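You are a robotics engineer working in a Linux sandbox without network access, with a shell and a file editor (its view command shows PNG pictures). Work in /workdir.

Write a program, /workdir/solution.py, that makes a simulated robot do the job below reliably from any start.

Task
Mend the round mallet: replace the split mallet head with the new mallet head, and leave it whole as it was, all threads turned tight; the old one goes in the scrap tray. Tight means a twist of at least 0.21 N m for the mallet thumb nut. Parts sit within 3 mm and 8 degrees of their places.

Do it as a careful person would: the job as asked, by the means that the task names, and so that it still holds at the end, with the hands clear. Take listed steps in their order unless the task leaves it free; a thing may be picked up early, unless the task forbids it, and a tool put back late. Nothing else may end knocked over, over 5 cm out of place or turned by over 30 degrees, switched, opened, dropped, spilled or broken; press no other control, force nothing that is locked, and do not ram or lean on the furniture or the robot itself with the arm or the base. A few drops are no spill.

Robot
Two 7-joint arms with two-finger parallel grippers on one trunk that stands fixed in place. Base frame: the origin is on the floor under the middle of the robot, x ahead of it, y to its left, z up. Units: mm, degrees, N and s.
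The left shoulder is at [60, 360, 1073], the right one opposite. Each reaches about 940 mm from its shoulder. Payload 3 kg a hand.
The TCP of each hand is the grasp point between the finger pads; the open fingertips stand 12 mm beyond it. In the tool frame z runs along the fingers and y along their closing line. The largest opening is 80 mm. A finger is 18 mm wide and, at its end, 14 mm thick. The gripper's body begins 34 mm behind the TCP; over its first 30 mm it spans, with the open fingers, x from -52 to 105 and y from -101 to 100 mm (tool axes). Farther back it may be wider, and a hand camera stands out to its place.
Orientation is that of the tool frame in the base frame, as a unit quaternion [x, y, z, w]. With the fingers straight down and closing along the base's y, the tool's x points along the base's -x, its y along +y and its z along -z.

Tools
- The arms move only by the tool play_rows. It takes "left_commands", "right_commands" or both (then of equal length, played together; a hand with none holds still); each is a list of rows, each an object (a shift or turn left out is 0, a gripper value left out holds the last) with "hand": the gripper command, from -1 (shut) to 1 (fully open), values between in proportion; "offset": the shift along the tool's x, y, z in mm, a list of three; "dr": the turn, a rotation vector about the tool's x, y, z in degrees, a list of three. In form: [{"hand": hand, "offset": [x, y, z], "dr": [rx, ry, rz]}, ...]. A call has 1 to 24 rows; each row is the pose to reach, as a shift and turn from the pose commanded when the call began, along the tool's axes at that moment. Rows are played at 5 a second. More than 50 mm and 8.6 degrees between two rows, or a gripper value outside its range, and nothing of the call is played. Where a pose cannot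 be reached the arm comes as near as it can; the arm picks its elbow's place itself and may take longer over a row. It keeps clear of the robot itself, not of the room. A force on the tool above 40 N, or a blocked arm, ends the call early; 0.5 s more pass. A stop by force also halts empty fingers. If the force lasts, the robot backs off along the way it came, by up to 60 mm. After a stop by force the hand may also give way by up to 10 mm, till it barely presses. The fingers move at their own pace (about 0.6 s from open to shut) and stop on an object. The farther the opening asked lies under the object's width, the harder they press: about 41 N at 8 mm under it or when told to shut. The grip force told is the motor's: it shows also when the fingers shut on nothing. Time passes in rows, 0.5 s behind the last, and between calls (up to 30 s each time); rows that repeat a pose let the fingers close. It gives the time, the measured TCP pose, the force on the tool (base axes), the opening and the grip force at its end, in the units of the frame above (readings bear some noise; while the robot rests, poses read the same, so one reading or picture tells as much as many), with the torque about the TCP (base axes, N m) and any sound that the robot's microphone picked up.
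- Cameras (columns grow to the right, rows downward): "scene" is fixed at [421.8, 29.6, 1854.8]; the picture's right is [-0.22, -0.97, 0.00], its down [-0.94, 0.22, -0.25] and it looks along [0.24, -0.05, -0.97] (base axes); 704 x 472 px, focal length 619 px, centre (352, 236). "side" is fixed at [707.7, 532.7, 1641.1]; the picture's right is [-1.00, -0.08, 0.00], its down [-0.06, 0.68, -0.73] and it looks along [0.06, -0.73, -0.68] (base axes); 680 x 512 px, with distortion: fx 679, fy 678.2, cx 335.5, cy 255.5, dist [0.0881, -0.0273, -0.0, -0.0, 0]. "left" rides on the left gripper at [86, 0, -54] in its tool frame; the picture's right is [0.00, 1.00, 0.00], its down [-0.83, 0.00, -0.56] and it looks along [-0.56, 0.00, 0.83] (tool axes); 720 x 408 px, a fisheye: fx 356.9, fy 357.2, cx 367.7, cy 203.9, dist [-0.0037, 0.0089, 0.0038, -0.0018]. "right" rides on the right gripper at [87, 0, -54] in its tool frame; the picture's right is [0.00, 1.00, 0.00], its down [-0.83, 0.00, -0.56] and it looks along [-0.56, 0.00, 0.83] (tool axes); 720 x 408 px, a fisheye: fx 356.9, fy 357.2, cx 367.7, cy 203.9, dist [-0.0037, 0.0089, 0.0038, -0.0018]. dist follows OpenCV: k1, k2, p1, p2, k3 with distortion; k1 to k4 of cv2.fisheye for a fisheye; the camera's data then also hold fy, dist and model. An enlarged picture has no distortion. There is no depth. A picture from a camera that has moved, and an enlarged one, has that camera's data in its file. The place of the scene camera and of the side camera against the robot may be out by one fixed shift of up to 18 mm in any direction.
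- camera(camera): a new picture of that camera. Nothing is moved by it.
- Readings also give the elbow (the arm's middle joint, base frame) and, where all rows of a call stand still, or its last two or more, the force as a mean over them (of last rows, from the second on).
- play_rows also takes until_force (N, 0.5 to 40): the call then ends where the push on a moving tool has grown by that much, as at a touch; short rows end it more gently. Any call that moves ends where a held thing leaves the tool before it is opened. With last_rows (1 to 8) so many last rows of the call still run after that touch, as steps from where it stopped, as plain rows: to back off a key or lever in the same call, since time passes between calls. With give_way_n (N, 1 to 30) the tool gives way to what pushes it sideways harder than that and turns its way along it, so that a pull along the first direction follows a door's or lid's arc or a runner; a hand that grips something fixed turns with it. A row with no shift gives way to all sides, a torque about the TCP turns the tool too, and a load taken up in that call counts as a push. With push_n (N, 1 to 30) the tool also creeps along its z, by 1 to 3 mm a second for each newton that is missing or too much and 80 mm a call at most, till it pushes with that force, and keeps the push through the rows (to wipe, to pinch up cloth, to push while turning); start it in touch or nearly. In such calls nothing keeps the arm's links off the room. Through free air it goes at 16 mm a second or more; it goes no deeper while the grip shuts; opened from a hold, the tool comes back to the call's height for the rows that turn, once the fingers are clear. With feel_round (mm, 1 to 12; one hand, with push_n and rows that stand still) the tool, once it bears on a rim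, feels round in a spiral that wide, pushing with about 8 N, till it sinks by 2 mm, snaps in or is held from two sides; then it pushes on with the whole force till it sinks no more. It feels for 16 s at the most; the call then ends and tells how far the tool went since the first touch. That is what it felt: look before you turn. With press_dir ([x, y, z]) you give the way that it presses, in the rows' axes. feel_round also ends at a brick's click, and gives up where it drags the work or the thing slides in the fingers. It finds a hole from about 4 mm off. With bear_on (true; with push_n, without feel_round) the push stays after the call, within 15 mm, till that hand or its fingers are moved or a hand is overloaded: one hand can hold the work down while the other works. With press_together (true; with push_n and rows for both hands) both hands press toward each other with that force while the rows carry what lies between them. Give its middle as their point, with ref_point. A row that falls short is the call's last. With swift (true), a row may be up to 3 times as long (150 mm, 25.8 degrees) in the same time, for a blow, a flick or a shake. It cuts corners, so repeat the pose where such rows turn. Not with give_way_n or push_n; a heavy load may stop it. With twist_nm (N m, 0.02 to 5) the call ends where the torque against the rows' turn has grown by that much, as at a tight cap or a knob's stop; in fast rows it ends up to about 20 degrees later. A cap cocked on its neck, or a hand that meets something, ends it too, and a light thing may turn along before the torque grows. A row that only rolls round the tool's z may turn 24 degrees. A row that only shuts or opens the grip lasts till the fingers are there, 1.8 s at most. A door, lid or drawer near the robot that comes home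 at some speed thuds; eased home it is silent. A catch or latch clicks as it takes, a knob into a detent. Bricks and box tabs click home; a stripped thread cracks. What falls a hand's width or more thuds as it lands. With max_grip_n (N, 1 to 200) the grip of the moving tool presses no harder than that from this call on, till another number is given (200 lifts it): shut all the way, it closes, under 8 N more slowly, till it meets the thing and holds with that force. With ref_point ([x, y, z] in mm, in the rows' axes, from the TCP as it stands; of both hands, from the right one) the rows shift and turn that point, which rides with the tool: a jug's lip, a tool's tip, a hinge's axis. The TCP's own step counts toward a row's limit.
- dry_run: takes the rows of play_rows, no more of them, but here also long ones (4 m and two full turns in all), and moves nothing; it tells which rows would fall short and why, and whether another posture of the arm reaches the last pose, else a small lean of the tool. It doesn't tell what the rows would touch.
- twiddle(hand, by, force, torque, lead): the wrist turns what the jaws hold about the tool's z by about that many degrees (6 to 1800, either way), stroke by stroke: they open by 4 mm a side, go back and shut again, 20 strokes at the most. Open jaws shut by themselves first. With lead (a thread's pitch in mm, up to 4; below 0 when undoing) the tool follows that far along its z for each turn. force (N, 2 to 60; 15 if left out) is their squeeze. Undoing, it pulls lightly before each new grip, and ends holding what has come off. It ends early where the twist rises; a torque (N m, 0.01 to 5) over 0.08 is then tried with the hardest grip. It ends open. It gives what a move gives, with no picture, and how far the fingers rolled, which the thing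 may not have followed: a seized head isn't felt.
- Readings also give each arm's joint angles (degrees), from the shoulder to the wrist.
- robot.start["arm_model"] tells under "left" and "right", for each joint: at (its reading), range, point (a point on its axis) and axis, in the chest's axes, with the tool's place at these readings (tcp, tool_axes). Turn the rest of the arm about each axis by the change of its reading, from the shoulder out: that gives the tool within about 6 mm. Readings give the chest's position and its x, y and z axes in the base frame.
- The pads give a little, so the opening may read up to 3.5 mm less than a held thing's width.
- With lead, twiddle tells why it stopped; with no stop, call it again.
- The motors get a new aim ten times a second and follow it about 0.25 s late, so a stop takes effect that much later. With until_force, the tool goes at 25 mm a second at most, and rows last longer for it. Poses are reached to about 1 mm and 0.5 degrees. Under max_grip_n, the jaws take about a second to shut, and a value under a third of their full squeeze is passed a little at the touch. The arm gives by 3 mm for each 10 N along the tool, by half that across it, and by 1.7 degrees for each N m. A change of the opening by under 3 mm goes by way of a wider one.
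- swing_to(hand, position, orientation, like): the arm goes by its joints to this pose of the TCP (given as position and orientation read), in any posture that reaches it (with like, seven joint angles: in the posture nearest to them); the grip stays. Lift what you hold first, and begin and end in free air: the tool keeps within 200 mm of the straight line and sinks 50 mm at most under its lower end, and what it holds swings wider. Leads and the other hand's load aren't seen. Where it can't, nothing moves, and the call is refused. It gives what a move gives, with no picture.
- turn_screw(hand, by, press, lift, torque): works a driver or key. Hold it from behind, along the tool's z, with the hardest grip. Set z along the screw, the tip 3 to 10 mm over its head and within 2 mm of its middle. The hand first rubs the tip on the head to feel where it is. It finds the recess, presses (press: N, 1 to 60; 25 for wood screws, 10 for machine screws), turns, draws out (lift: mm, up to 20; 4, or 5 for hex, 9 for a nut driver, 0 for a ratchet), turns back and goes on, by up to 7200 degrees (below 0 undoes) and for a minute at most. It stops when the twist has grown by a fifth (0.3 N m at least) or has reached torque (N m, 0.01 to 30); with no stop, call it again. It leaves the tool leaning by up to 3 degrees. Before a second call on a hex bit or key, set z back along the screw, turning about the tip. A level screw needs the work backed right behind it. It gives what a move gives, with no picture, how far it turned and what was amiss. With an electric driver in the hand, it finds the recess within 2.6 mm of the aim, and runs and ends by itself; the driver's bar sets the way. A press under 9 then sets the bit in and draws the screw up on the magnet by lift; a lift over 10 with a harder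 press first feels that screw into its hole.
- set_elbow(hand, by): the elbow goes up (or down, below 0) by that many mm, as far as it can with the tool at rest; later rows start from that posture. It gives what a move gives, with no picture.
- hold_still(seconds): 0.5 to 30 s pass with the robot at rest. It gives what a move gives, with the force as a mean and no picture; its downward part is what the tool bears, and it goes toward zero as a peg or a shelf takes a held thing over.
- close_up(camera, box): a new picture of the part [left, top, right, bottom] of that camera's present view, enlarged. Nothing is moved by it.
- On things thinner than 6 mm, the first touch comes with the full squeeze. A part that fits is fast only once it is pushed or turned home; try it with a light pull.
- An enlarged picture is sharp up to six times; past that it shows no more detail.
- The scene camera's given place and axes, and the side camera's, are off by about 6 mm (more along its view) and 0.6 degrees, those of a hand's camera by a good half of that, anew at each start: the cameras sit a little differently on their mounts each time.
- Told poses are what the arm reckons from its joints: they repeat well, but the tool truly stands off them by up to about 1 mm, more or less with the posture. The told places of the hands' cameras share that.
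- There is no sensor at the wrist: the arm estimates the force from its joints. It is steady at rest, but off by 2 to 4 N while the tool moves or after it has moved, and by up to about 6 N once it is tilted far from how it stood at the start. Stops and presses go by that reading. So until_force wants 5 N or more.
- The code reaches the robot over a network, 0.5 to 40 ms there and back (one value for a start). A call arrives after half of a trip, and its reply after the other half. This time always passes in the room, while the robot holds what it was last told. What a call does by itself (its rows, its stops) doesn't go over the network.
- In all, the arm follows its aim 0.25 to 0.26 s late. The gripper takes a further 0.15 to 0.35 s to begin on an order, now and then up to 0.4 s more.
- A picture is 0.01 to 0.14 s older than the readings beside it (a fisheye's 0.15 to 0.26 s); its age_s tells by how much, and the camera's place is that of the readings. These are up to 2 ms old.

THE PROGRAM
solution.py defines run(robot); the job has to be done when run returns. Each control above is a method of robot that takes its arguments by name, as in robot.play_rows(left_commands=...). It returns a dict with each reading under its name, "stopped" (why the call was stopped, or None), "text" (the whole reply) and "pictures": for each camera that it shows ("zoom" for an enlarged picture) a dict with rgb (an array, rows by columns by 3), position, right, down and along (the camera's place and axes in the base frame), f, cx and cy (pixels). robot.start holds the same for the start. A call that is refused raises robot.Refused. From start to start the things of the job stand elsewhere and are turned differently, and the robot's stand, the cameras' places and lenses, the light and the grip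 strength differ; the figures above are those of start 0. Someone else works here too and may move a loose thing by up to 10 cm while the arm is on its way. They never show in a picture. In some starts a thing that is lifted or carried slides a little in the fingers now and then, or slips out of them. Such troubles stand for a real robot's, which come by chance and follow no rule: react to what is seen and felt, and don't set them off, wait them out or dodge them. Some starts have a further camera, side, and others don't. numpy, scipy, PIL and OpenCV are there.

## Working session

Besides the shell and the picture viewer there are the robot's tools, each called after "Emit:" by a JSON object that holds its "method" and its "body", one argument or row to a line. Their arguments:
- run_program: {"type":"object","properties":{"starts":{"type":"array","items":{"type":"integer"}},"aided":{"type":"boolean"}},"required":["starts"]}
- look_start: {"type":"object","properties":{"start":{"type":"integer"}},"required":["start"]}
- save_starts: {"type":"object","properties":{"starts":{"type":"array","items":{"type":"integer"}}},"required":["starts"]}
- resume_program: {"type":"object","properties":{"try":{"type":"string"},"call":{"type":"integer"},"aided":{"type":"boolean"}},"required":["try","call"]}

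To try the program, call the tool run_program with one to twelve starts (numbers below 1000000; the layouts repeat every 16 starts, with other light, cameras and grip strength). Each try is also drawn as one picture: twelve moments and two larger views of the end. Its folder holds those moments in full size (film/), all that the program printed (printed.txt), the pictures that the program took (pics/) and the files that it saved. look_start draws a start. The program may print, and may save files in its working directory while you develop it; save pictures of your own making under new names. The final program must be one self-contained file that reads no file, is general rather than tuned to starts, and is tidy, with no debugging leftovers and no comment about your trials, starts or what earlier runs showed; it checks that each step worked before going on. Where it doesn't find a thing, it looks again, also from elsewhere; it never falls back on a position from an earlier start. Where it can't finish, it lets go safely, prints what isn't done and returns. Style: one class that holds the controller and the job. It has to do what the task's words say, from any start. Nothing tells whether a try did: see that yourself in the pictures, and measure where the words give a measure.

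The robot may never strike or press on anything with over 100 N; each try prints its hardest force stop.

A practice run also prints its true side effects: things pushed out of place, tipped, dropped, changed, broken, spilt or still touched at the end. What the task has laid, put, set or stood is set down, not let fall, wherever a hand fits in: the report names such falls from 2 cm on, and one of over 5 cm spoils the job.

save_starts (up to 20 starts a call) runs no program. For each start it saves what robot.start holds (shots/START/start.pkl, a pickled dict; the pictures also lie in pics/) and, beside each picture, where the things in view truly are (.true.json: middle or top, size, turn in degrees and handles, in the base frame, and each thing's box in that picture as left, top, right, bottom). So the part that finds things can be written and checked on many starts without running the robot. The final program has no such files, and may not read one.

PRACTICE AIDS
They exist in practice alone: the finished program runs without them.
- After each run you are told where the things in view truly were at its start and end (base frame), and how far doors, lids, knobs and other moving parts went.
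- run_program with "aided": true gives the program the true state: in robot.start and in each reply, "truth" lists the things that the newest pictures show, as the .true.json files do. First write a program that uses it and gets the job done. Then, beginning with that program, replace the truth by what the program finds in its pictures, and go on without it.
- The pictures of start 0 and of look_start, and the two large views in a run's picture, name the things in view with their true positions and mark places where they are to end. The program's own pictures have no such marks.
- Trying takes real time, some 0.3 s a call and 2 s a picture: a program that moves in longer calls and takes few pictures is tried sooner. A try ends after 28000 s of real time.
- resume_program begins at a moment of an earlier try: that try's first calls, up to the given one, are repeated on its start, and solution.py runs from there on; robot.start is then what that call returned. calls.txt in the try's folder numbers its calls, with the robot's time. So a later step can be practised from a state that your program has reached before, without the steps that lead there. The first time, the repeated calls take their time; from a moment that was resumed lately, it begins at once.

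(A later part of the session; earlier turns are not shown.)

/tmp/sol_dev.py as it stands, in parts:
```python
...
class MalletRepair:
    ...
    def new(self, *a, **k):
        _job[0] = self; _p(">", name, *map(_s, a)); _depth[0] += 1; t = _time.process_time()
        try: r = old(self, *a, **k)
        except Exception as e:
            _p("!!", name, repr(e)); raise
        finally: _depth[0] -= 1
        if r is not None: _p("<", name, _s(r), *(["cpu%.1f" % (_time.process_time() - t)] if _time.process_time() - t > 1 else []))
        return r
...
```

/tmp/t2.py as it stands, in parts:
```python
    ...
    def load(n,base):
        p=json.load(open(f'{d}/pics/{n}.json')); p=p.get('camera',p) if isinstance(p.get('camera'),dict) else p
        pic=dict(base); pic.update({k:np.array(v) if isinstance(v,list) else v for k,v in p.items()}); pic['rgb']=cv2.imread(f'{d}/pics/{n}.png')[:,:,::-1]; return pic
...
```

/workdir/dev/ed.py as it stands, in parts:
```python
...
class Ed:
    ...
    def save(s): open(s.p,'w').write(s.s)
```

Emit:
{"method": "run_program", "body": {
  "starts": [200,201,202,203,204,205,206,207,208,209,210,211]
}}

```text
start 200: the program ran to its end; ended at 470 s after 277 calls; force stops 0; side effects: none; picture: runs/035_start200/film.png
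truly, at the start (base frame, mm): new mallet head middle [686.0, 48.0, 886.0], turned -82.0 degrees; brass hoop middle [615.0, -80.0, 1031.0], turned -90.0 degrees; crown washer middle [615.0, -80.0, 1044.0], turned -90.0 degrees; mallet thumb nut middle [615.0, -80.0, 1057.0], turned -90.0 degrees; split mallet head middle [615.0, -80.0, 1002.0], turned -90.0 degrees; mallet scrap top [826.0, -81.0, 854.0], turned 20.0 degrees; mallet handle middle [615.0, -80.0, 961.0], turned -90.0 degrees
truly, at the end (base frame, mm): new mallet head middle [615.0, -80.0, 1002.0], turned -112.0 degrees; brass hoop middle [615.0, -81.0, 1031.0], turned -89.0 degrees; crown washer middle [615.0, -80.0, 1044.0], turned -90.0 degrees; mallet thumb nut middle [615.0, -80.0, 1057.0], turned 175.0 degrees; split mallet head middle [830.0, -81.0, 890.0], turned -125.0 degrees; mallet scrap top [826.0, -81.0, 854.0], turned 20.0 degrees
Done: the mallet has its new head and a tight nut, and the split head is in the tray.

start 201: the program ran to its end; ended at 535 s after 294 calls; force stops 0; side effects: none; picture: runs/035_start201/film.png
truly, at the start (base frame, mm): new mallet head middle [732.0, 135.0, 886.0], turned 167.0 degrees; brass hoop middle [565.0, -30.0, 1031.0], turned -90.0 degrees; crown washer middle [565.0, -30.0, 1044.0], turned -90.0 degrees; mallet thumb nut middle [565.0, -30.0, 1057.0], turned -90.0 degrees; split mallet head middle [565.0, -30.0, 1002.0], turned -90.0 degrees; mallet scrap top [694.0, -30.0, 854.0], turned -156.0 degrees; mallet handle middle [565.0, -30.0, 961.0], turned -90.0 degrees
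truly, at the end (base frame, mm): new mallet head middle [565.0, -29.0, 1002.0], turned 145.0 degrees; brass hoop middle [564.0, -29.0, 1031.0], turned -90.0 degrees; crown washer middle [565.0, -29.0, 1044.0], turned -84.0 degrees; mallet thumb nut middle [565.0, -30.0, 1057.0], turned -42.0 degrees; split mallet head middle [701.0, -27.0, 890.0], turned 160.0 degrees; mallet scrap top [694.0, -30.0, 854.0], turned -156.0 degrees
Trying again: stopped in row 10 (left hand): the held thing left the tool; the commanded pose is now the measured one.
Trying again: stopped in row 8 (left hand): the held thing left the tool; the commanded pose is now the measured one.
Done: the mallet has its new head and a tight nut, and the split head is in the tray.

start 202: the program ran to its end; ended at 433 s after 243 calls; force stops 0; side effects: none; picture: runs/035_start202/film.png
truly, at the start (base frame, mm): new mallet head middle [639.0, 42.0, 886.0], turned 105.0 degrees; brass hoop middle [565.0, 20.0, 1031.0], turned -90.0 degrees; crown washer middle [565.0, 20.0, 1044.0], turned -90.0 degrees; mallet thumb nut middle [565.0, 20.0, 1057.0], turned -90.0 degrees; split mallet head middle [565.0, 20.0, 1002.0], turned -90.0 degrees; mallet scrap top [765.0, 72.0, 854.0], turned -8.0 degrees; mallet handle middle [565.0, 20.0, 961.0], turned -90.0 degrees
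truly, at the end (base frame, mm): new mallet head middle [565.0, 20.0, 1002.0], turned 113.0 degrees; brass hoop middle [564.0, 20.0, 1031.0], turned -75.0 degrees; crown washer middle [565.0, 20.0, 1044.0], turned -76.0 degrees; mallet thumb nut middle [565.0, 20.0, 1057.0], turned 70.0 degrees; split mallet head middle [768.0, 73.0, 890.0], turned -32.0 degrees; mallet scrap top [765.0, 72.0, 854.0], turned -9.0 degrees
Done: the mallet has its new head and a tight nut, and the split head is in the tray.

start 203: the program ran to its end; ended at 608 s after 330 calls; force stops 0; side effects: none; picture: runs/035_start203/film.png
truly, at the start (base frame, mm): new mallet head middle [738.0, 135.0, 886.0], turned 121.0 degrees; brass hoop middle [615.0, 20.0, 1031.0], turned -90.0 degrees; crown washer middle [615.0, 20.0, 1044.0], turned -90.0 degrees; mallet thumb nut middle [615.0, 20.0, 1057.0], turned -90.0 degrees; split mallet head middle [615.0, 20.0, 1002.0], turned -90.0 degrees; mallet scrap top [763.0, -26.0, 854.0], turned 84.0 degrees; mallet handle middle [615.0, 20.0, 961.0], turned -90.0 degrees
truly, at the end (base frame, mm): new mallet head middle [615.0, 20.0, 1002.0], turned 86.0 degrees; brass hoop middle [615.0, 20.0, 1031.0], turned -94.0 degrees; crown washer middle [616.0, 20.0, 1044.0], turned -98.0 degrees; mallet thumb nut middle [615.0, 20.0, 1057.0], turned 157.0 degrees; split mallet head middle [756.0, -35.0, 890.0], turned -98.0 degrees; mallet scrap top [763.0, -26.0, 854.0], turned 84.0 degrees
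truly, parts that move: right side bench drawer slides from 0 (shut) to 385 (open) mm: 0 at the start, 0 to 0 on the way, 0 at the end
Trying again: stopped in row 8 (left hand): the held thing left the tool; the commanded pose is now the measured one.
Trying again: stopped in row 11 (left hand): the held thing left the tool; the commanded pose is now the measured one.
Trying again: stopped in row 11 (left hand): the held thing left the tool; the commanded pose is now the measured one.
Trying again: stopped in row 11 (left hand): the held thing left the tool; the commanded pose is now the measured one.
Done: the mallet has its new head and a tight nut, and the split head is in the tray.

start 204: the program ran to its end; ended at 525 s after 286 calls; force stops 0; side effects: none; picture: runs/035_start204/film.png
truly, at the start (base frame, mm): new mallet head middle [795.0, 133.0, 886.0], turned 76.0 degrees; brass hoop middle [565.0, -30.0, 1031.0], turned -90.0 degrees; crown washer middle [565.0, -30.0, 1044.0], turned -90.0 degrees; mallet thumb nut middle [565.0, -30.0, 1057.0], turned -90.0 degrees; split mallet head middle [565.0, -30.0, 1002.0], turned -90.0 degrees; mallet scrap top [753.0, -43.0, 854.0], turned -152.0 degrees; mallet handle middle [565.0, -30.0, 961.0], turned -90.0 degrees
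truly, at the end (base frame, mm): new mallet head middle [564.0, -30.0, 1002.0], turned 54.0 degrees; brass hoop middle [564.0, -30.0, 1031.0], turned -81.0 degrees; crown washer middle [564.0, -30.0, 1044.0], turned 119.0 degrees; mallet thumb nut middle [565.0, -30.0, 1057.0], turned -101.0 degrees; split mallet head middle [756.0, -43.0, 890.0], turned -98.0 degrees; mallet scrap top [753.0, -43.0, 854.0], turned -152.0 degrees
Trying again: stopped in row 11 (left hand): the held thing left the tool; the commanded pose is now the measured one.
Done: the mallet has its new head and a tight nut, and the split head is in the tray.

start 205: the program ran to its end; ended at 472 s after 256 calls; force stops 0; side effects: none; picture: runs/035_start205/film.png
truly, at the start (base frame, mm): new mallet head middle [761.0, -72.0, 886.0], turned 163.0 degrees; brass hoop middle [615.0, -80.0, 1031.0], turned -90.0 degrees; crown washer middle [615.0, -80.0, 1044.0], turned -90.0 degrees; mallet thumb nut middle [615.0, -80.0, 1057.0], turned -90.0 degrees; split mallet head middle [615.0, -80.0, 1002.0], turned -90.0 degrees; mallet scrap top [830.0, -203.0, 854.0], turned -90.0 degrees; mallet handle middle [615.0, -80.0, 961.0], turned -90.0 degrees
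truly, at the end (base frame, mm): new mallet head middle [615.0, -81.0, 1002.0], turned -164.0 degrees; brass hoop middle [615.0, -81.0, 1031.0], turned -90.0 degrees; crown washer middle [616.0, -81.0, 1044.0], turned -91.0 degrees; mallet thumb nut middle [615.0, -80.0, 1057.0], turned 92.0 degrees; split mallet head middle [835.0, -202.0, 890.0], turned -119.0 degrees; mallet scrap top [830.0, -203.0, 854.0], turned -90.0 degrees
Done: the mallet has its new head and a tight nut, and the split head is in the tray.

start 206: the program ran to its end; ended at 445 s after 248 calls; force stops 0; side effects: none; picture: runs/035_start206/film.png
truly, at the start (base frame, mm): new mallet head middle [626.0, -2.0, 886.0], turned 23.0 degrees; brass hoop middle [615.0, 120.0, 1031.0], turned -90.0 degrees; crown washer middle [615.0, 120.0, 1044.0], turned -90.0 degrees; mallet thumb nut middle [615.0, 120.0, 1057.0], turned -90.0 degrees; split mallet head middle [615.0, 120.0, 1002.0], turned -90.0 degrees; mallet scrap top [830.0, -3.0, 854.0], turned -90.0 degrees; mallet handle middle [615.0, 120.0, 961.0], turned -90.0 degrees
truly, at the end (base frame, mm): new mallet head middle [615.0, 120.0, 1002.0], turned 29.0 degrees; brass hoop middle [614.0, 120.0, 1031.0], turned -75.0 degrees; crown washer middle [615.0, 121.0, 1044.0], turned -120.0 degrees; mallet thumb nut middle [615.0, 120.0, 1057.0], turned -169.0 degrees; split mallet head middle [831.0, -2.0, 890.0], turned -134.0 degrees; mallet scrap top [830.0, -3.0, 854.0], turned -90.0 degrees
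Done: the mallet has its new head and a tight nut, and the split head is in the tray.

start 207: the program ran to its end; ended at 495 s after 267 calls; force stops 0; side effects: none; picture: runs/035_start207/film.png
truly, at the start (base frame, mm): new mallet head middle [586.0, 76.0, 886.0], turned 51.0 degrees; brass hoop middle [565.0, -30.0, 1031.0], turned -90.0 degrees; crown washer middle [565.0, -30.0, 1044.0], turned -90.0 degrees; mallet thumb nut middle [565.0, -30.0, 1057.0], turned -90.0 degrees; split mallet head middle [565.0, -30.0, 1002.0], turned -90.0 degrees; mallet scrap top [746.0, -21.0, 854.0], turned 78.0 degrees; mallet handle middle [565.0, -30.0, 961.0], turned -90.0 degrees
truly, at the end (base frame, mm): new mallet head middle [565.0, -31.0, 1002.0], turned 39.0 degrees; brass hoop middle [566.0, -31.0, 1031.0], turned -95.0 degrees; crown washer middle [565.0, -31.0, 1044.0], turned -92.0 degrees; mallet thumb nut middle [565.0, -30.0, 1057.0], turned -30.0 degrees; split mallet head middle [751.0, -21.0, 890.0], turned -35.0 degrees; mallet scrap top [746.0, -21.0, 854.0], turned 78.0 degrees
Trying again: the hoop is not where it was.
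Done: the mallet has its new head and a tight nut, and the split head is in the tray.

start 208: the program ran to its end; ended at 471 s after 261 calls; force stops 0; side effects: none; picture: runs/035_start208/film.png
truly, at the start (base frame, mm): new mallet head middle [644.0, 53.0, 886.0], turned 139.0 degrees; brass hoop middle [615.0, -80.0, 1031.0], turned -90.0 degrees; crown washer middle [615.0, -80.0, 1044.0], turned -90.0 degrees; mallet thumb nut middle [615.0, -80.0, 1057.0], turned -90.0 degrees; split mallet head middle [615.0, -80.0, 1002.0], turned -90.0 degrees; mallet scrap top [738.0, -103.0, 854.0], turned -140.0 degrees; mallet handle middle [615.0, -80.0, 961.0], turned -90.0 degrees
truly, at the end (base frame, mm): new mallet head middle [615.0, -80.0, 1002.0], turned 112.0 degrees; brass hoop middle [615.0, -80.0, 1031.0], turned -90.0 degrees; crown washer middle [615.0, -81.0, 1044.0], turned -90.0 degrees; mallet thumb nut middle [615.0, -80.0, 1057.0], turned 176.0 degrees; split mallet head middle [757.0, -103.0, 890.0], turned -65.0 degrees; mallet scrap top [738.0, -103.0, 854.0], turned -140.0 degrees
Done: the mallet has its new head and a tight nut, and the split head is in the tray.

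start 209: the program ran to its end; ended at 516 s after 292 calls; force stops 0; side effects: none; picture: runs/035_start209/film.png
truly, at the start (base frame, mm): new mallet head middle [732.0, 90.0, 886.0], turned 161.0 degrees; brass hoop middle [665.0, -80.0, 1031.0], turned -90.0 degrees; crown washer middle [665.0, -80.0, 1044.0], turned -90.0 degrees; mallet thumb nut middle [665.0, -80.0, 1057.0], turned -90.0 degrees; split mallet head middle [665.0, -80.0, 1002.0], turned -90.0 degrees; mallet scrap top [867.0, -65.0, 854.0], turned 91.0 degrees
truly, at the end (base frame, mm): new mallet head middle [665.0, -80.0, 1002.0], turned 160.0 degrees; brass hoop middle [665.0, -80.0, 1031.0], turned -89.0 degrees; crown washer middle [664.0, -80.0, 1044.0], turned -82.0 degrees; mallet thumb nut middle [665.0, -80.0, 1057.0], turned 140.0 degrees; split mallet head middle [861.0, -74.0, 890.0], turned -79.0 degrees; mallet scrap top [867.0, -65.0, 854.0], turned 91.0 degrees
Trying again: stopped in row 11 (left hand): the held thing left the tool; the commanded pose is now the measured one.
Done: the mallet has its new head and a tight nut, and the split head is in the tray.

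start 210: the program ran to its end; ended at 479 s after 258 calls; force stops 0; side effects: none; picture: runs/035_start210/film.png
truly, at the start (base frame, mm): new mallet head middle [745.0, 4.0, 886.0], turned -178.0 degrees; brass hoop middle [615.0, -130.0, 1031.0], turned -90.0 degrees; crown washer middle [615.0, -130.0, 1044.0], turned -90.0 degrees; mallet thumb nut middle [615.0, -130.0, 1057.0], turned -90.0 degrees; split mallet head middle [615.0, -130.0, 1002.0], turned -90.0 degrees; mallet scrap top [830.0, -253.0, 854.0], turned -90.0 degrees; mallet handle middle [615.0, -130.0, 961.0], turned -90.0 degrees
truly, at the end (base frame, mm): new mallet head middle [615.0, -130.0, 1002.0], turned 172.0 degrees; brass hoop middle [615.0, -130.0, 1031.0], turned -92.0 degrees; crown washer middle [615.0, -130.0, 1044.0], turned -93.0 degrees; mallet thumb nut middle [615.0, -130.0, 1057.0], turned 87.0 degrees; split mallet head middle [835.0, -253.0, 890.0], turned -118.0 degrees; mallet scrap top [830.0, -253.0, 854.0], turned -90.0 degrees
Done: the mallet has its new head and a tight nut, and the split head is in the tray.

start 211: the program ran to its end; ended at 511 s after 272 calls; force stops 0; side effects: none; picture: runs/035_start211/film.png
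truly, at the start (base frame, mm): new mallet head middle [663.0, 101.0, 886.0], turned -48.0 degrees; brass hoop middle [565.0, -30.0, 1031.0], turned -90.0 degrees; crown washer middle [565.0, -30.0, 1044.0], turned -90.0 degrees; mallet thumb nut middle [565.0, -30.0, 1057.0], turned -90.0 degrees; split mallet head middle [565.0, -30.0, 1002.0], turned -90.0 degrees; mallet scrap top [718.0, -74.0, 854.0], turned 173.0 degrees; mallet handle middle [565.0, -30.0, 961.0], turned -90.0 degrees
truly, at the end (base frame, mm): new mallet head middle [565.0, -29.0, 1002.0], turned -60.0 degrees; brass hoop middle [565.0, -29.0, 1031.0], turned -91.0 degrees; crown washer middle [565.0, -29.0, 1044.0], turned -92.0 degrees; mallet thumb nut middle [565.0, -30.0, 1057.0], turned 6.0 degrees; split mallet head middle [721.0, -75.0, 890.0], turned -100.0 degrees; mallet scrap top [718.0, -74.0, 854.0], turned 173.0 degrees
Trying again: stopped in row 3 (left hand): the held thing left the tool; the commanded pose is now the measured one.
Done: the mallet has its new head and a tight nut, and the split head is in the tray.
```

```bash
cd /workdir && ls runs/035_start200 runs/035_start200/film | head -40; grep -n "twist" runs/035_start200/calls.txt | tail -4 | cut -c1-400; tail -5 runs/035_start200/calls.txt | cut -c1-250; ls runs/035_start200/pics | tail -8
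```

```text
runs/035_start200:
calls.txt
film
film.png
pics
printed.txt
solution.py

runs/035_start200/film:
00_0s.png
01_19s.png
02_36s.png
03_63s.png
04_94s.png
05_123s.png
06_169s.png
07_210s.png
08_264s.png
09_326s.png
10_432s.png
11_470s.png
273 466.1 s play_rows
274 466.1 s close_up
275 470.0 s play_rows
276 470.0 s camera
277 470.1 s camera
271_zoom.json
271_zoom.png
314_zoom.json
314_zoom.png
316_scene.json
316_scene.png
317_scene.json
317_scene.png
```

View /workdir/runs/035_start203/film.png

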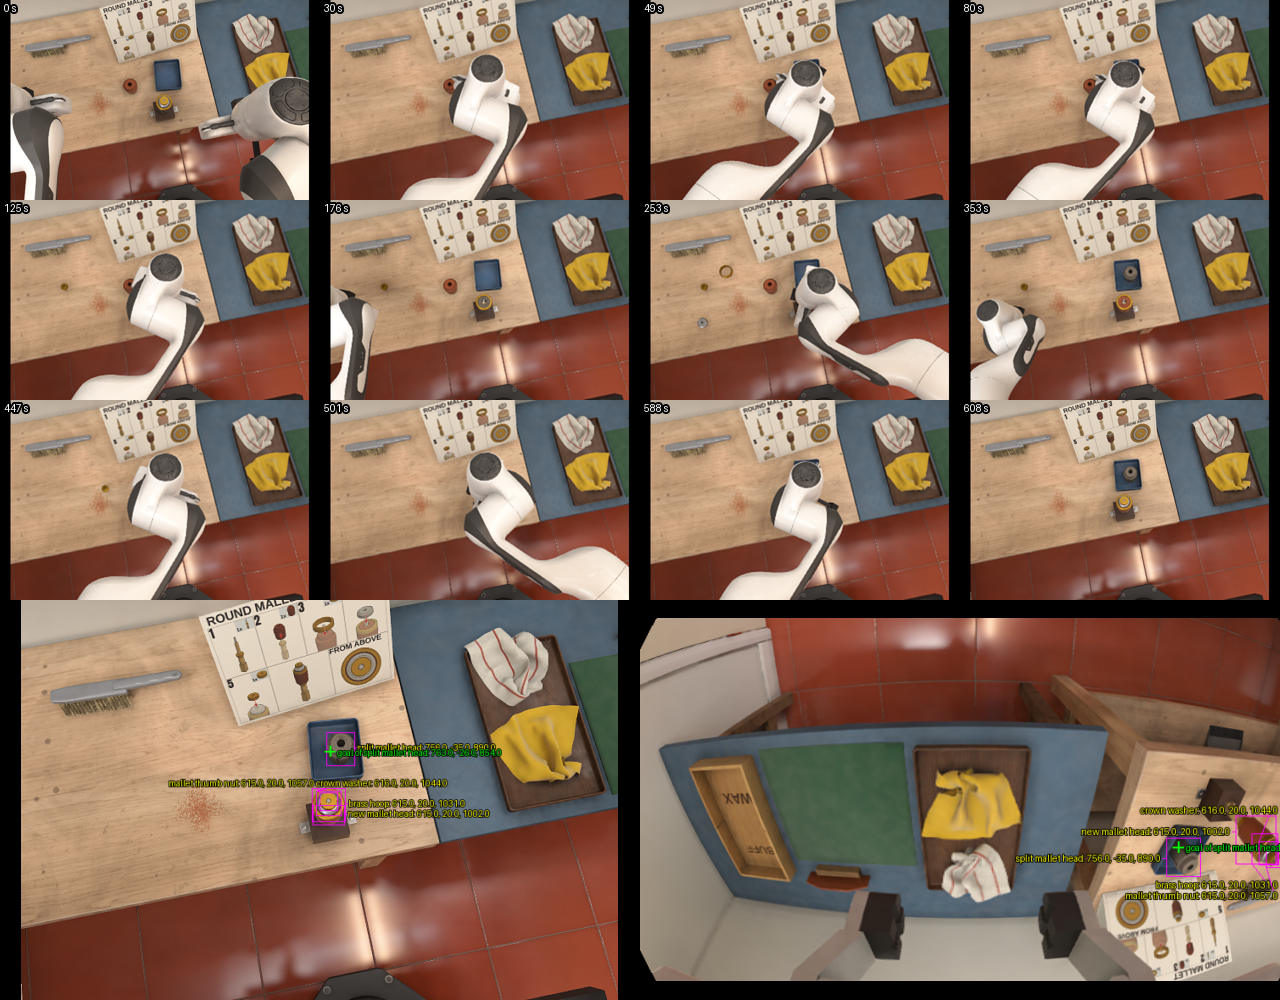

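```bash
cd /workdir && cat > dev/ends.py <<'E'
import glob,sys,json
from PIL import Image,ImageDraw
ds=sorted(glob.glob(sys.argv[1])); W=Image.new('RGB',(6*250,250*((len(ds)+5)//6)))
for i,d in enumerate(ds):
    fs=[f for f in sorted(glob.glob(d+'/pics/*_zoom.png'),key=lambda f:int(f.split('/')[-1].split('_')[0])) if json.load(open(f[:-3]+'json'))['position'][2]<1400]
    im=Image.open(fs[-1]).convert('RGB').resize((250,250)); ImageDraw.Draw(im).text((4,4),d.split('start')[1],fill=(0,255,0)); W.paste(im,(250*(i%6),250*(i//6)))
W.save('/tmp/v.png')
E
python dev/ends.py 'runs/035_*'; grep -h "twist_nm" runs/033_*/trace.txt | sed -E "s/.*Tz ([-0-9.]+) w.*\]? \[(.*)/\1 \2/" | cut -c1-150 | head -24
```

```text
0.12 'stopped in row 5 (right hand): the torque grew by the amount asked; the commanded pose is now the measured one']
0.12 'stopped in row 6 (right hand): the torque grew by the amount asked; the commanded pose is now the measured one']
0.15 'stopped in row 4 (right hand): the torque grew by the amount asked; the commanded pose is now the measured one']
0.1 'stopped in row 4 (right hand): the torque grew by the amount asked; the commanded pose is now the measured one']
-0.06 'stopped in row 7 (right hand): the torque grew by the amount asked; the commanded pose is now the measured one']
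0.06 'stopped in row 4 (right hand): the torque grew by the amount asked; the commanded pose is now the measured one']
-0.12 'stopped in row 9 (right hand): the torque grew by the amount asked; the commanded pose is now the measured one']
-0.01 'stopped in row 4 (right hand): the torque grew by the amount asked; the commanded pose is now the measured one']
-0.15 'stopped in row 4 (right hand): the torque grew by the amount asked; the commanded pose is now the measured one']
0.07 'stopped in row 4 (right hand): the torque grew by the amount asked; the commanded pose is now the measured one']
-0.03 'stopped in row 4 (right hand): the torque grew by the amount asked; the commanded pose is now the measured one']
0.04 'stopped in row 4 (right hand): the torque grew by the amount asked; the commanded pose is now the measured one']
0.02 'stopped in row 4 (right hand): the torque grew by the amount asked; the commanded pose is now the measured one']
0.1 'stopped in row 4 (right hand): the torque grew by the amount asked; the commanded pose is now the measured one']
0.06 'stopped in row 3 (right hand): the torque grew by the amount asked; the commanded pose is now the measured one']
0.08 'stopped in row 4 (right hand): the torque grew by the amount asked; the commanded pose is now the measured one']
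0.26 'stopped in row 4 (left hand): the torque grew by the amount asked; the commanded pose is now the measured one']
0.11 'stopped in row 4 (left hand): the torque grew by the amount asked; the commanded pose is now the measured one']
-0.02 'stopped in row 3 (left hand): the torque grew by the amount asked; the commanded pose is now the measured one']
-0.03 'stopped in row 4 (left hand): the torque grew by the amount asked; the commanded pose is now the measured one']
```

View /tmp/v.png

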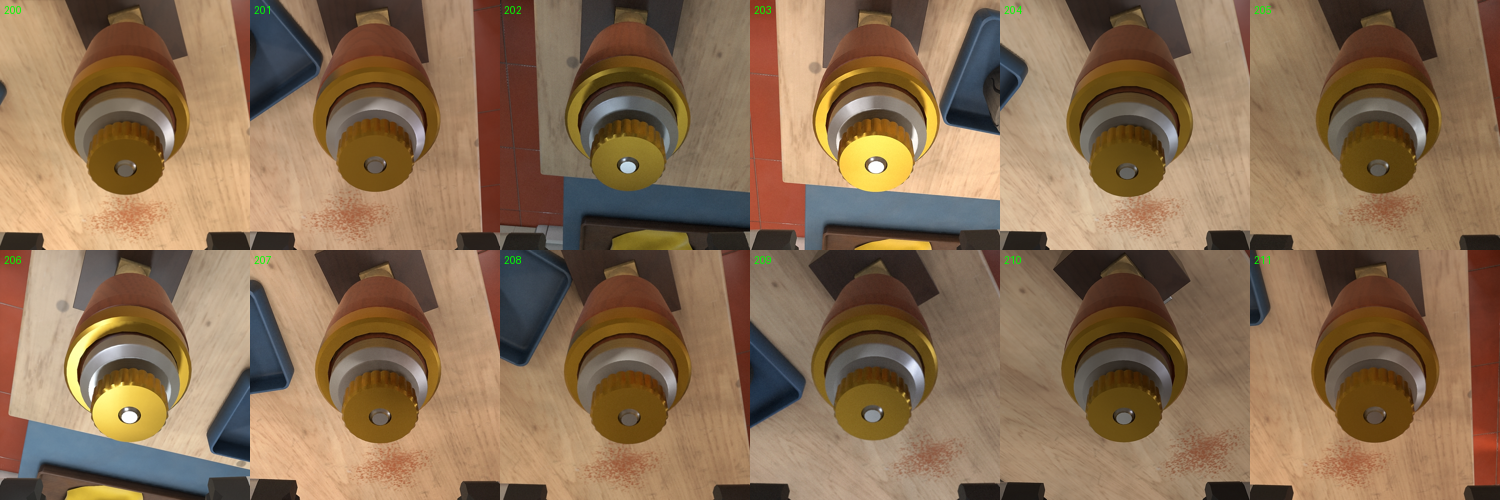

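Emit:
{"method": "run_program", "body": {
  "starts": [212,213,214,215,216,217,218,219,220,221,222,223]
}}

```text
start 212: the program ran to its end; ended at 633 s after 358 calls; force stops 0; side effects: none; picture: runs/036_start212/film.png
truly, at the start (base frame, mm): new mallet head middle [556.0, -28.0, 886.0], turned 84.0 degrees; brass hoop middle [565.0, -130.0, 1031.0], turned -90.0 degrees; crown washer middle [565.0, -130.0, 1044.0], turned -90.0 degrees; mallet thumb nut middle [565.0, -130.0, 1057.0], turned -90.0 degrees; split mallet head middle [565.0, -130.0, 1002.0], turned -90.0 degrees; mallet scrap top [753.0, -128.0, 854.0], turned 140.0 degrees; mallet handle middle [565.0, -130.0, 961.0], turned -90.0 degrees
truly, at the end (base frame, mm): new mallet head middle [565.0, -130.0, 1002.0], turned 75.0 degrees; brass hoop middle [566.0, -130.0, 1031.0], turned -91.0 degrees; crown washer middle [566.0, -130.0, 1044.0], turned -88.0 degrees; mallet thumb nut middle [565.0, -130.0, 1057.0], turned -16.0 degrees; split mallet head middle [757.0, -127.0, 890.0], turned -110.0 degrees; mallet scrap top [753.0, -128.0, 854.0], turned 140.0 degrees
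truly, parts that move: right side bench drawer slides from 0 (shut) to 385 (open) mm: 0 at the start, 0 to 0 on the way, 0 at the end
Trying again: stopped in row 1 (right hand): the held thing left the tool; the commanded pose is now the measured one.
Trying again: stopped in row 4 (left hand): the held thing left the tool; the commanded pose is now the measured one.
Trying again: stopped in row 8 (left hand): the held thing left the tool; the commanded pose is now the measured one.
Trying again: stopped in row 14 (left hand): the held thing left the tool; the commanded pose is now the measured one.
Trying again: stopped in row 8 (right hand): the held thing left the tool; the commanded pose is now the measured one.
Done: the mallet has its new head and a tight nut, and the split head is in the tray.

start 213: the program ran to its end; ended at 488 s after 291 calls; force stops 0; side effects: none; picture: runs/036_start213/film.png
truly, at the start (base frame, mm): new mallet head middle [579.0, 108.0, 886.0], turned 167.0 degrees; brass hoop middle [565.0, -30.0, 1031.0], turned -90.0 degrees; crown washer middle [565.0, -30.0, 1044.0], turned -90.0 degrees; mallet thumb nut middle [565.0, -30.0, 1057.0], turned -90.0 degrees; split mallet head middle [565.0, -30.0, 1002.0], turned -90.0 degrees; mallet scrap top [693.0, -73.0, 854.0], turned 7.0 degrees; mallet handle middle [565.0, -30.0, 961.0], turned -90.0 degrees; scrap tray middle [693.0, -73.0, 865.0], turned 7.0 degrees
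truly, at the end (base frame, mm): new mallet head middle [565.0, -30.0, 1002.0], turned 152.0 degrees; brass hoop middle [566.0, -30.0, 1031.0], turned -91.0 degrees; crown washer middle [566.0, -31.0, 1044.0], turned -93.0 degrees; mallet thumb nut middle [565.0, -30.0, 1057.0], turned 167.0 degrees; split mallet head middle [703.0, -72.0, 890.0], turned 8.0 degrees; mallet scrap top [693.0, -73.0, 854.0], turned 7.0 degrees
Done: the mallet has its new head and a tight nut, and the split head is in the tray.

start 214: the program ran to its end; ended at 473 s after 256 calls; force stops 0; side effects: none; picture: runs/036_start214/film.png
truly, at the start (base frame, mm): new mallet head middle [786.0, 8.0, 886.0], turned -168.0 degrees; brass hoop middle [615.0, -130.0, 1031.0], turned -90.0 degrees; crown washer middle [615.0, -130.0, 1044.0], turned -90.0 degrees; mallet thumb nut middle [615.0, -130.0, 1057.0], turned -90.0 degrees; split mallet head middle [615.0, -130.0, 1002.0], turned -90.0 degrees; mallet scrap top [830.0, -253.0, 854.0], turned -90.0 degrees; mallet handle middle [615.0, -130.0, 961.0], turned -90.0 degrees
truly, at the end (base frame, mm): new mallet head middle [615.0, -130.0, 1002.0], turned 174.0 degrees; brass hoop middle [616.0, -129.0, 1031.0], turned -90.0 degrees; crown washer middle [615.0, -131.0, 1044.0], turned -93.0 degrees; mallet thumb nut middle [615.0, -130.0, 1057.0], turned 129.0 degrees; split mallet head middle [833.0, -251.0, 890.0], turned -119.0 degrees; mallet scrap top [830.0, -253.0, 854.0], turned -90.0 degrees
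Done: the mallet has its new head and a tight nut, and the split head is in the tray.

start 215: the program ran to its end; ended at 490 s after 281 calls; force stops 0; side effects: none; picture: runs/036_start215/film.png
truly, at the start (base frame, mm): new mallet head middle [681.0, -131.0, 886.0], turned 133.0 degrees; brass hoop middle [565.0, -30.0, 1031.0], turned -90.0 degrees; crown washer middle [565.0, -30.0, 1044.0], turned -90.0 degrees; mallet thumb nut middle [565.0, -30.0, 1057.0], turned -90.0 degrees; split mallet head middle [565.0, -30.0, 1002.0], turned -90.0 degrees; mallet scrap top [789.0, 105.0, 854.0], turned 13.0 degrees; mallet handle middle [565.0, -30.0, 961.0], turned -90.0 degrees; scrap tray middle [789.0, 105.0, 865.0], turned 13.0 degrees
truly, at the end (base frame, mm): new mallet head middle [566.0, -29.0, 1002.0], turned 145.0 degrees; brass hoop middle [566.0, -29.0, 1031.0], turned -89.0 degrees; crown washer middle [565.0, -30.0, 1044.0], turned -90.0 degrees; mallet thumb nut middle [565.0, -30.0, 1057.0], turned -22.0 degrees; split mallet head middle [790.0, 105.0, 890.0], turned -56.0 degrees; mallet scrap top [789.0, 105.0, 854.0], turned 13.0 degrees
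Done: the mallet has its new head and a tight nut, and the split head is in the tray.

start 216: the program ran to its end; ended at 509 s after 272 calls; force stops 0; side effects: none; picture: runs/036_start216/film.png
truly, at the start (base frame, mm): new mallet head middle [686.0, 48.0, 886.0], turned -82.0 degrees; brass hoop middle [615.0, -80.0, 1031.0], turned -90.0 degrees; crown washer middle [615.0, -80.0, 1044.0], turned -90.0 degrees; mallet thumb nut middle [615.0, -80.0, 1057.0], turned -90.0 degrees; split mallet head middle [615.0, -80.0, 1002.0], turned -90.0 degrees; mallet scrap top [826.0, -81.0, 854.0], turned 20.0 degrees; mallet handle middle [615.0, -80.0, 961.0], turned -90.0 degrees
truly, at the end (base frame, mm): new mallet head middle [615.0, -80.0, 1002.0], turned -81.0 degrees; brass hoop middle [615.0, -80.0, 1031.0], turned -89.0 degrees; crown washer middle [615.0, -80.0, 1044.0], turned -87.0 degrees; mallet thumb nut middle [615.0, -80.0, 1057.0], turned 103.0 degrees; split mallet head middle [832.0, -79.0, 890.0], turned -125.0 degrees; mallet scrap top [826.0, -81.0, 854.0], turned 20.0 degrees
Trying again: stopped in row 12 (right hand): the held thing left the tool; the commanded pose is now the measured one.
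Done: the mallet has its new head and a tight nut, and the split head is in the tray.

start 217: the program ran to its end; ended at 517 s after 300 calls; force stops 0; side effects: none; picture: runs/036_start217/film.png
truly, at the start (base frame, mm): new mallet head middle [732.0, 135.0, 886.0], turned 167.0 degrees; brass hoop middle [565.0, -30.0, 1031.0], turned -90.0 degrees; crown washer middle [565.0, -30.0, 1044.0], turned -90.0 degrees; mallet thumb nut middle [565.0, -30.0, 1057.0], turned -90.0 degrees; split mallet head middle [565.0, -30.0, 1002.0], turned -90.0 degrees; mallet scrap top [694.0, -30.0, 854.0], turned -156.0 degrees; mallet handle middle [565.0, -30.0, 961.0], turned -90.0 degrees
truly, at the end (base frame, mm): new mallet head middle [566.0, -30.0, 1002.0], turned 163.0 degrees; brass hoop middle [565.0, -30.0, 1031.0], turned -77.0 degrees; crown washer middle [566.0, -30.0, 1044.0], turned -74.0 degrees; mallet thumb nut middle [565.0, -30.0, 1057.0], turned -51.0 degrees; split mallet head middle [695.0, -30.0, 890.0], turned -158.0 degrees; mallet scrap top [694.0, -30.0, 854.0], turned -156.0 degrees
Trying again: stopped in row 14 (left hand): the held thing left the tool; the commanded pose is now the measured one.
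Done: the mallet has its new head and a tight nut, and the split head is in the tray.

start 218: the program ran to its end; ended at 427 s after 236 calls; force stops 0; side effects: none; picture: runs/036_start218/film.png
truly, at the start (base frame, mm): new mallet head middle [639.0, 42.0, 886.0], turned 105.0 degrees; brass hoop middle [565.0, 20.0, 1031.0], turned -90.0 degrees; crown washer middle [565.0, 20.0, 1044.0], turned -90.0 degrees; mallet thumb nut middle [565.0, 20.0, 1057.0], turned -90.0 degrees; split mallet head middle [565.0, 20.0, 1002.0], turned -90.0 degrees; mallet scrap top [765.0, 72.0, 854.0], turned -8.0 degrees; mallet handle middle [565.0, 20.0, 961.0], turned -90.0 degrees
truly, at the end (base frame, mm): new mallet head middle [565.0, 20.0, 1002.0], turned 112.0 degrees; brass hoop middle [566.0, 20.0, 1031.0], turned -76.0 degrees; crown washer middle [566.0, 20.0, 1044.0], turned -77.0 degrees; mallet thumb nut middle [565.0, 20.0, 1057.0], turned 173.0 degrees; split mallet head middle [767.0, 73.0, 890.0], turned -47.0 degrees; mallet scrap top [765.0, 72.0, 854.0], turned -9.0 degrees
Done: the mallet has its new head and a tight nut, and the split head is in the tray.

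start 219: the program ran to its end; ended at 454 s after 251 calls; force stops 0; side effects: none; picture: runs/036_start219/film.png
truly, at the start (base frame, mm): new mallet head middle [738.0, 135.0, 886.0], turned 121.0 degrees; brass hoop middle [615.0, 20.0, 1031.0], turned -90.0 degrees; crown washer middle [615.0, 20.0, 1044.0], turned -90.0 degrees; mallet thumb nut middle [615.0, 20.0, 1057.0], turned -90.0 degrees; split mallet head middle [615.0, 20.0, 1002.0], turned -90.0 degrees; mallet scrap top [763.0, -26.0, 854.0], turned 84.0 degrees; mallet handle middle [615.0, 20.0, 961.0], turned -90.0 degrees; scrap tray middle [763.0, -26.0, 865.0], turned 84.0 degrees
truly, at the end (base frame, mm): new mallet head middle [615.0, 20.0, 1002.0], turned 91.0 degrees; brass hoop middle [615.0, 21.0, 1031.0], turned -106.0 degrees; crown washer middle [615.0, 20.0, 1044.0], turned -90.0 degrees; mallet thumb nut middle [615.0, 20.0, 1057.0], turned 65.0 degrees; split mallet head middle [774.0, -25.0, 890.0], turned -98.0 degrees; mallet scrap top [763.0, -26.0, 854.0], turned 84.0 degrees
Done: the mallet has its new head and a tight nut, and the split head is in the tray.

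start 220: the program ran to its end; ended at 479 s after 260 calls; force stops 0; side effects: none; picture: runs/036_start220/film.png
truly, at the start (base frame, mm): new mallet head middle [795.0, 133.0, 886.0], turned 76.0 degrees; brass hoop middle [565.0, -30.0, 1031.0], turned -90.0 degrees; crown washer middle [565.0, -30.0, 1044.0], turned -90.0 degrees; mallet thumb nut middle [565.0, -30.0, 1057.0], turned -90.0 degrees; split mallet head middle [565.0, -30.0, 1002.0], turned -90.0 degrees; mallet scrap top [753.0, -43.0, 854.0], turned -152.0 degrees; mallet handle middle [565.0, -30.0, 961.0], turned -90.0 degrees
truly, at the end (base frame, mm): new mallet head middle [565.0, -30.0, 1002.0], turned 55.0 degrees; brass hoop middle [565.0, -30.0, 1031.0], turned -89.0 degrees; crown washer middle [566.0, -30.0, 1044.0], turned -84.0 degrees; mallet thumb nut middle [565.0, -30.0, 1057.0], turned 141.0 degrees; split mallet head middle [763.0, -41.0, 890.0], turned -112.0 degrees; mallet scrap top [753.0, -43.0, 854.0], turned -152.0 degrees
Done: the mallet has its new head and a tight nut, and the split head is in the tray.

start 221: the program ran to its end; ended at 640 s after 353 calls; force stops 0; side effects: none; picture: runs/036_start221/film.png
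truly, at the start (base frame, mm): new mallet head middle [761.0, -72.0, 886.0], turned 163.0 degrees; brass hoop middle [615.0, -80.0, 1031.0], turned -90.0 degrees; crown washer middle [615.0, -80.0, 1044.0], turned -90.0 degrees; mallet thumb nut middle [615.0, -80.0, 1057.0], turned -90.0 degrees; split mallet head middle [615.0, -80.0, 1002.0], turned -90.0 degrees; mallet scrap top [830.0, -203.0, 854.0], turned -90.0 degrees; mallet handle middle [615.0, -80.0, 961.0], turned -90.0 degrees
truly, at the end (base frame, mm): new mallet head middle [616.0, -80.0, 1002.0], turned 151.0 degrees; brass hoop middle [616.0, -80.0, 1031.0], turned -78.0 degrees; crown washer middle [616.0, -81.0, 1044.0], turned -86.0 degrees; mallet thumb nut middle [615.0, -80.0, 1057.0], turned 43.0 degrees; split mallet head middle [835.0, -202.0, 890.0], turned -105.0 degrees; mallet scrap top [830.0, -203.0, 854.0], turned -90.0 degrees
Trying again: stopped in row 1 (right hand): the held thing left the tool; the commanded pose is now the measured one.
Trying again: stopped in row 8 (left hand): the held thing left the tool; the commanded pose is now the measured one.
Trying again: stopped in row 15 (left hand): the held thing left the tool; the commanded pose is now the measured one.
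Trying again: stopped in row 9 (left hand): the held thing left the tool; the commanded pose is now the measured one.
Trying again: stopped in row 8 (left hand): the held thing left the tool; the commanded pose is now the measured one.
Done: the mallet has its new head and a tight nut, and the split head is in the tray.

start 222: the program ran to its end; ended at 475 s after 266 calls; force stops 0; side effects: none; picture: runs/036_start222/film.png
truly, at the start (base frame, mm): new mallet head middle [626.0, -2.0, 886.0], turned 23.0 degrees; brass hoop middle [615.0, 120.0, 1031.0], turned -90.0 degrees; crown washer middle [615.0, 120.0, 1044.0], turned -90.0 degrees; mallet thumb nut middle [615.0, 120.0, 1057.0], turned -90.0 degrees; split mallet head middle [615.0, 120.0, 1002.0], turned -90.0 degrees; mallet scrap top [830.0, -3.0, 854.0], turned -90.0 degrees; mallet handle middle [615.0, 120.0, 961.0], turned -90.0 degrees
truly, at the end (base frame, mm): new mallet head middle [614.0, 120.0, 1002.0], turned 29.0 degrees; brass hoop middle [614.0, 120.0, 1031.0], turned -75.0 degrees; crown washer middle [614.0, 120.0, 1044.0], turned -76.0 degrees; mallet thumb nut middle [615.0, 120.0, 1057.0], turned 110.0 degrees; split mallet head middle [834.0, -3.0, 890.0], turned -137.0 degrees; mallet scrap top [830.0, -3.0, 854.0], turned -90.0 degrees
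Trying again: stopped in row 15 (left hand): the held thing left the tool; the commanded pose is now the measured one.
Done: the mallet has its new head and a tight nut, and the split head is in the tray.

start 223: the program ran to its end; ended at 490 s after 273 calls; force stops 0; side effects: none; picture: runs/036_start223/film.png
truly, at the start (base frame, mm): new mallet head middle [586.0, 76.0, 886.0], turned 51.0 degrees; brass hoop middle [565.0, -30.0, 1031.0], turned -90.0 degrees; crown washer middle [565.0, -30.0, 1044.0], turned -90.0 degrees; mallet thumb nut middle [565.0, -30.0, 1057.0], turned -90.0 degrees; split mallet head middle [565.0, -30.0, 1002.0], turned -90.0 degrees; mallet scrap top [746.0, -21.0, 854.0], turned 78.0 degrees; mallet handle middle [565.0, -30.0, 961.0], turned -90.0 degrees
truly, at the end (base frame, mm): new mallet head middle [565.0, -30.0, 1002.0], turned 40.0 degrees; brass hoop middle [565.0, -30.0, 1031.0], turned -91.0 degrees; crown washer middle [565.0, -30.0, 1044.0], turned -92.0 degrees; mallet thumb nut middle [565.0, -30.0, 1057.0], turned 133.0 degrees; split mallet head middle [754.0, -18.0, 890.0], turned -35.0 degrees; mallet scrap top [746.0, -21.0, 854.0], turned 78.0 degrees
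Trying again: stopped in row 8 (right hand): the held thing left the tool; the commanded pose is now the measured one.
Done: the mallet has its new head and a tight nut, and the split head is in the tray.
```

```bash
cd /workdir && python dev/ends.py 'runs/036_*'; echo "tries with slips: $(grep -l 'left the tool' runs/03[56]_*/printed.txt | wc -l), slips: $(cat runs/03[56]_*/printed.txt | grep -c 'left the tool'), done: $(grep -l '^Done' runs/03[56]_*/printed.txt | wc -l)"; grep -v "left the tool\|^Done" runs/03[56]_*/printed.txt; md5sum solution.py runs/035_start200/solution.py runs/036_start223/solution.py
```

```text
tries with slips: 11, slips: 23, done: 24
runs/035_start207/printed.txt:Trying again: the hoop is not where it was.
d66e74e1d0c32ef67252b97693d9ad1f  solution.py
d66e74e1d0c32ef67252b97693d9ad1f  runs/035_start200/solution.py
d66e74e1d0c32ef67252b97693d9ad1f  runs/036_start223/solution.py
```

View /tmp/v.png

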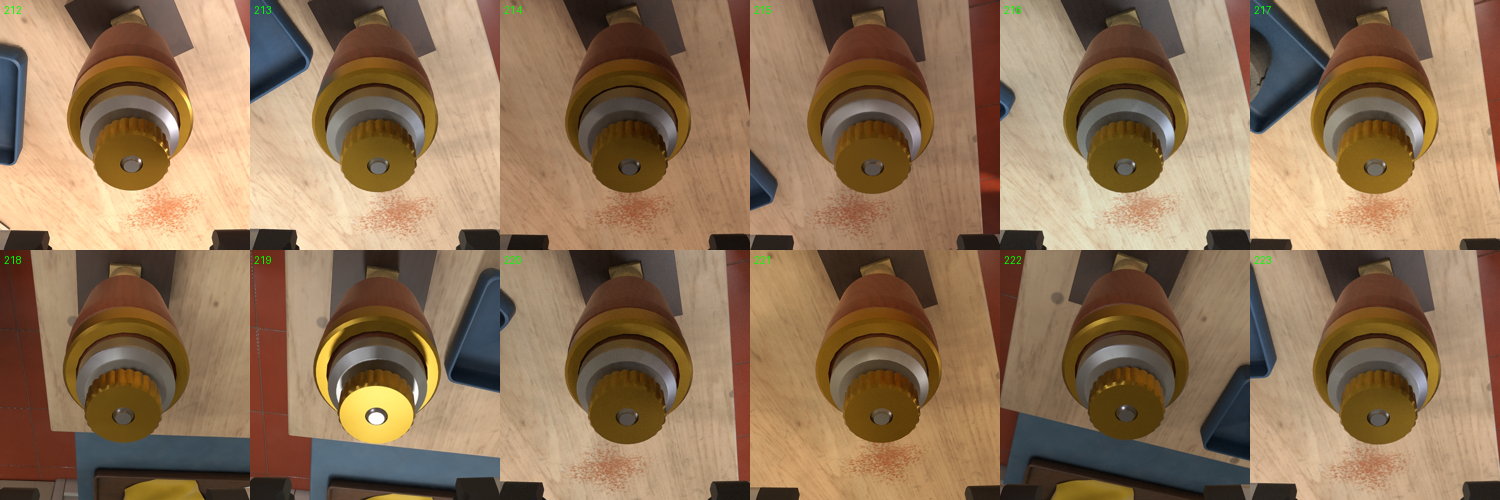

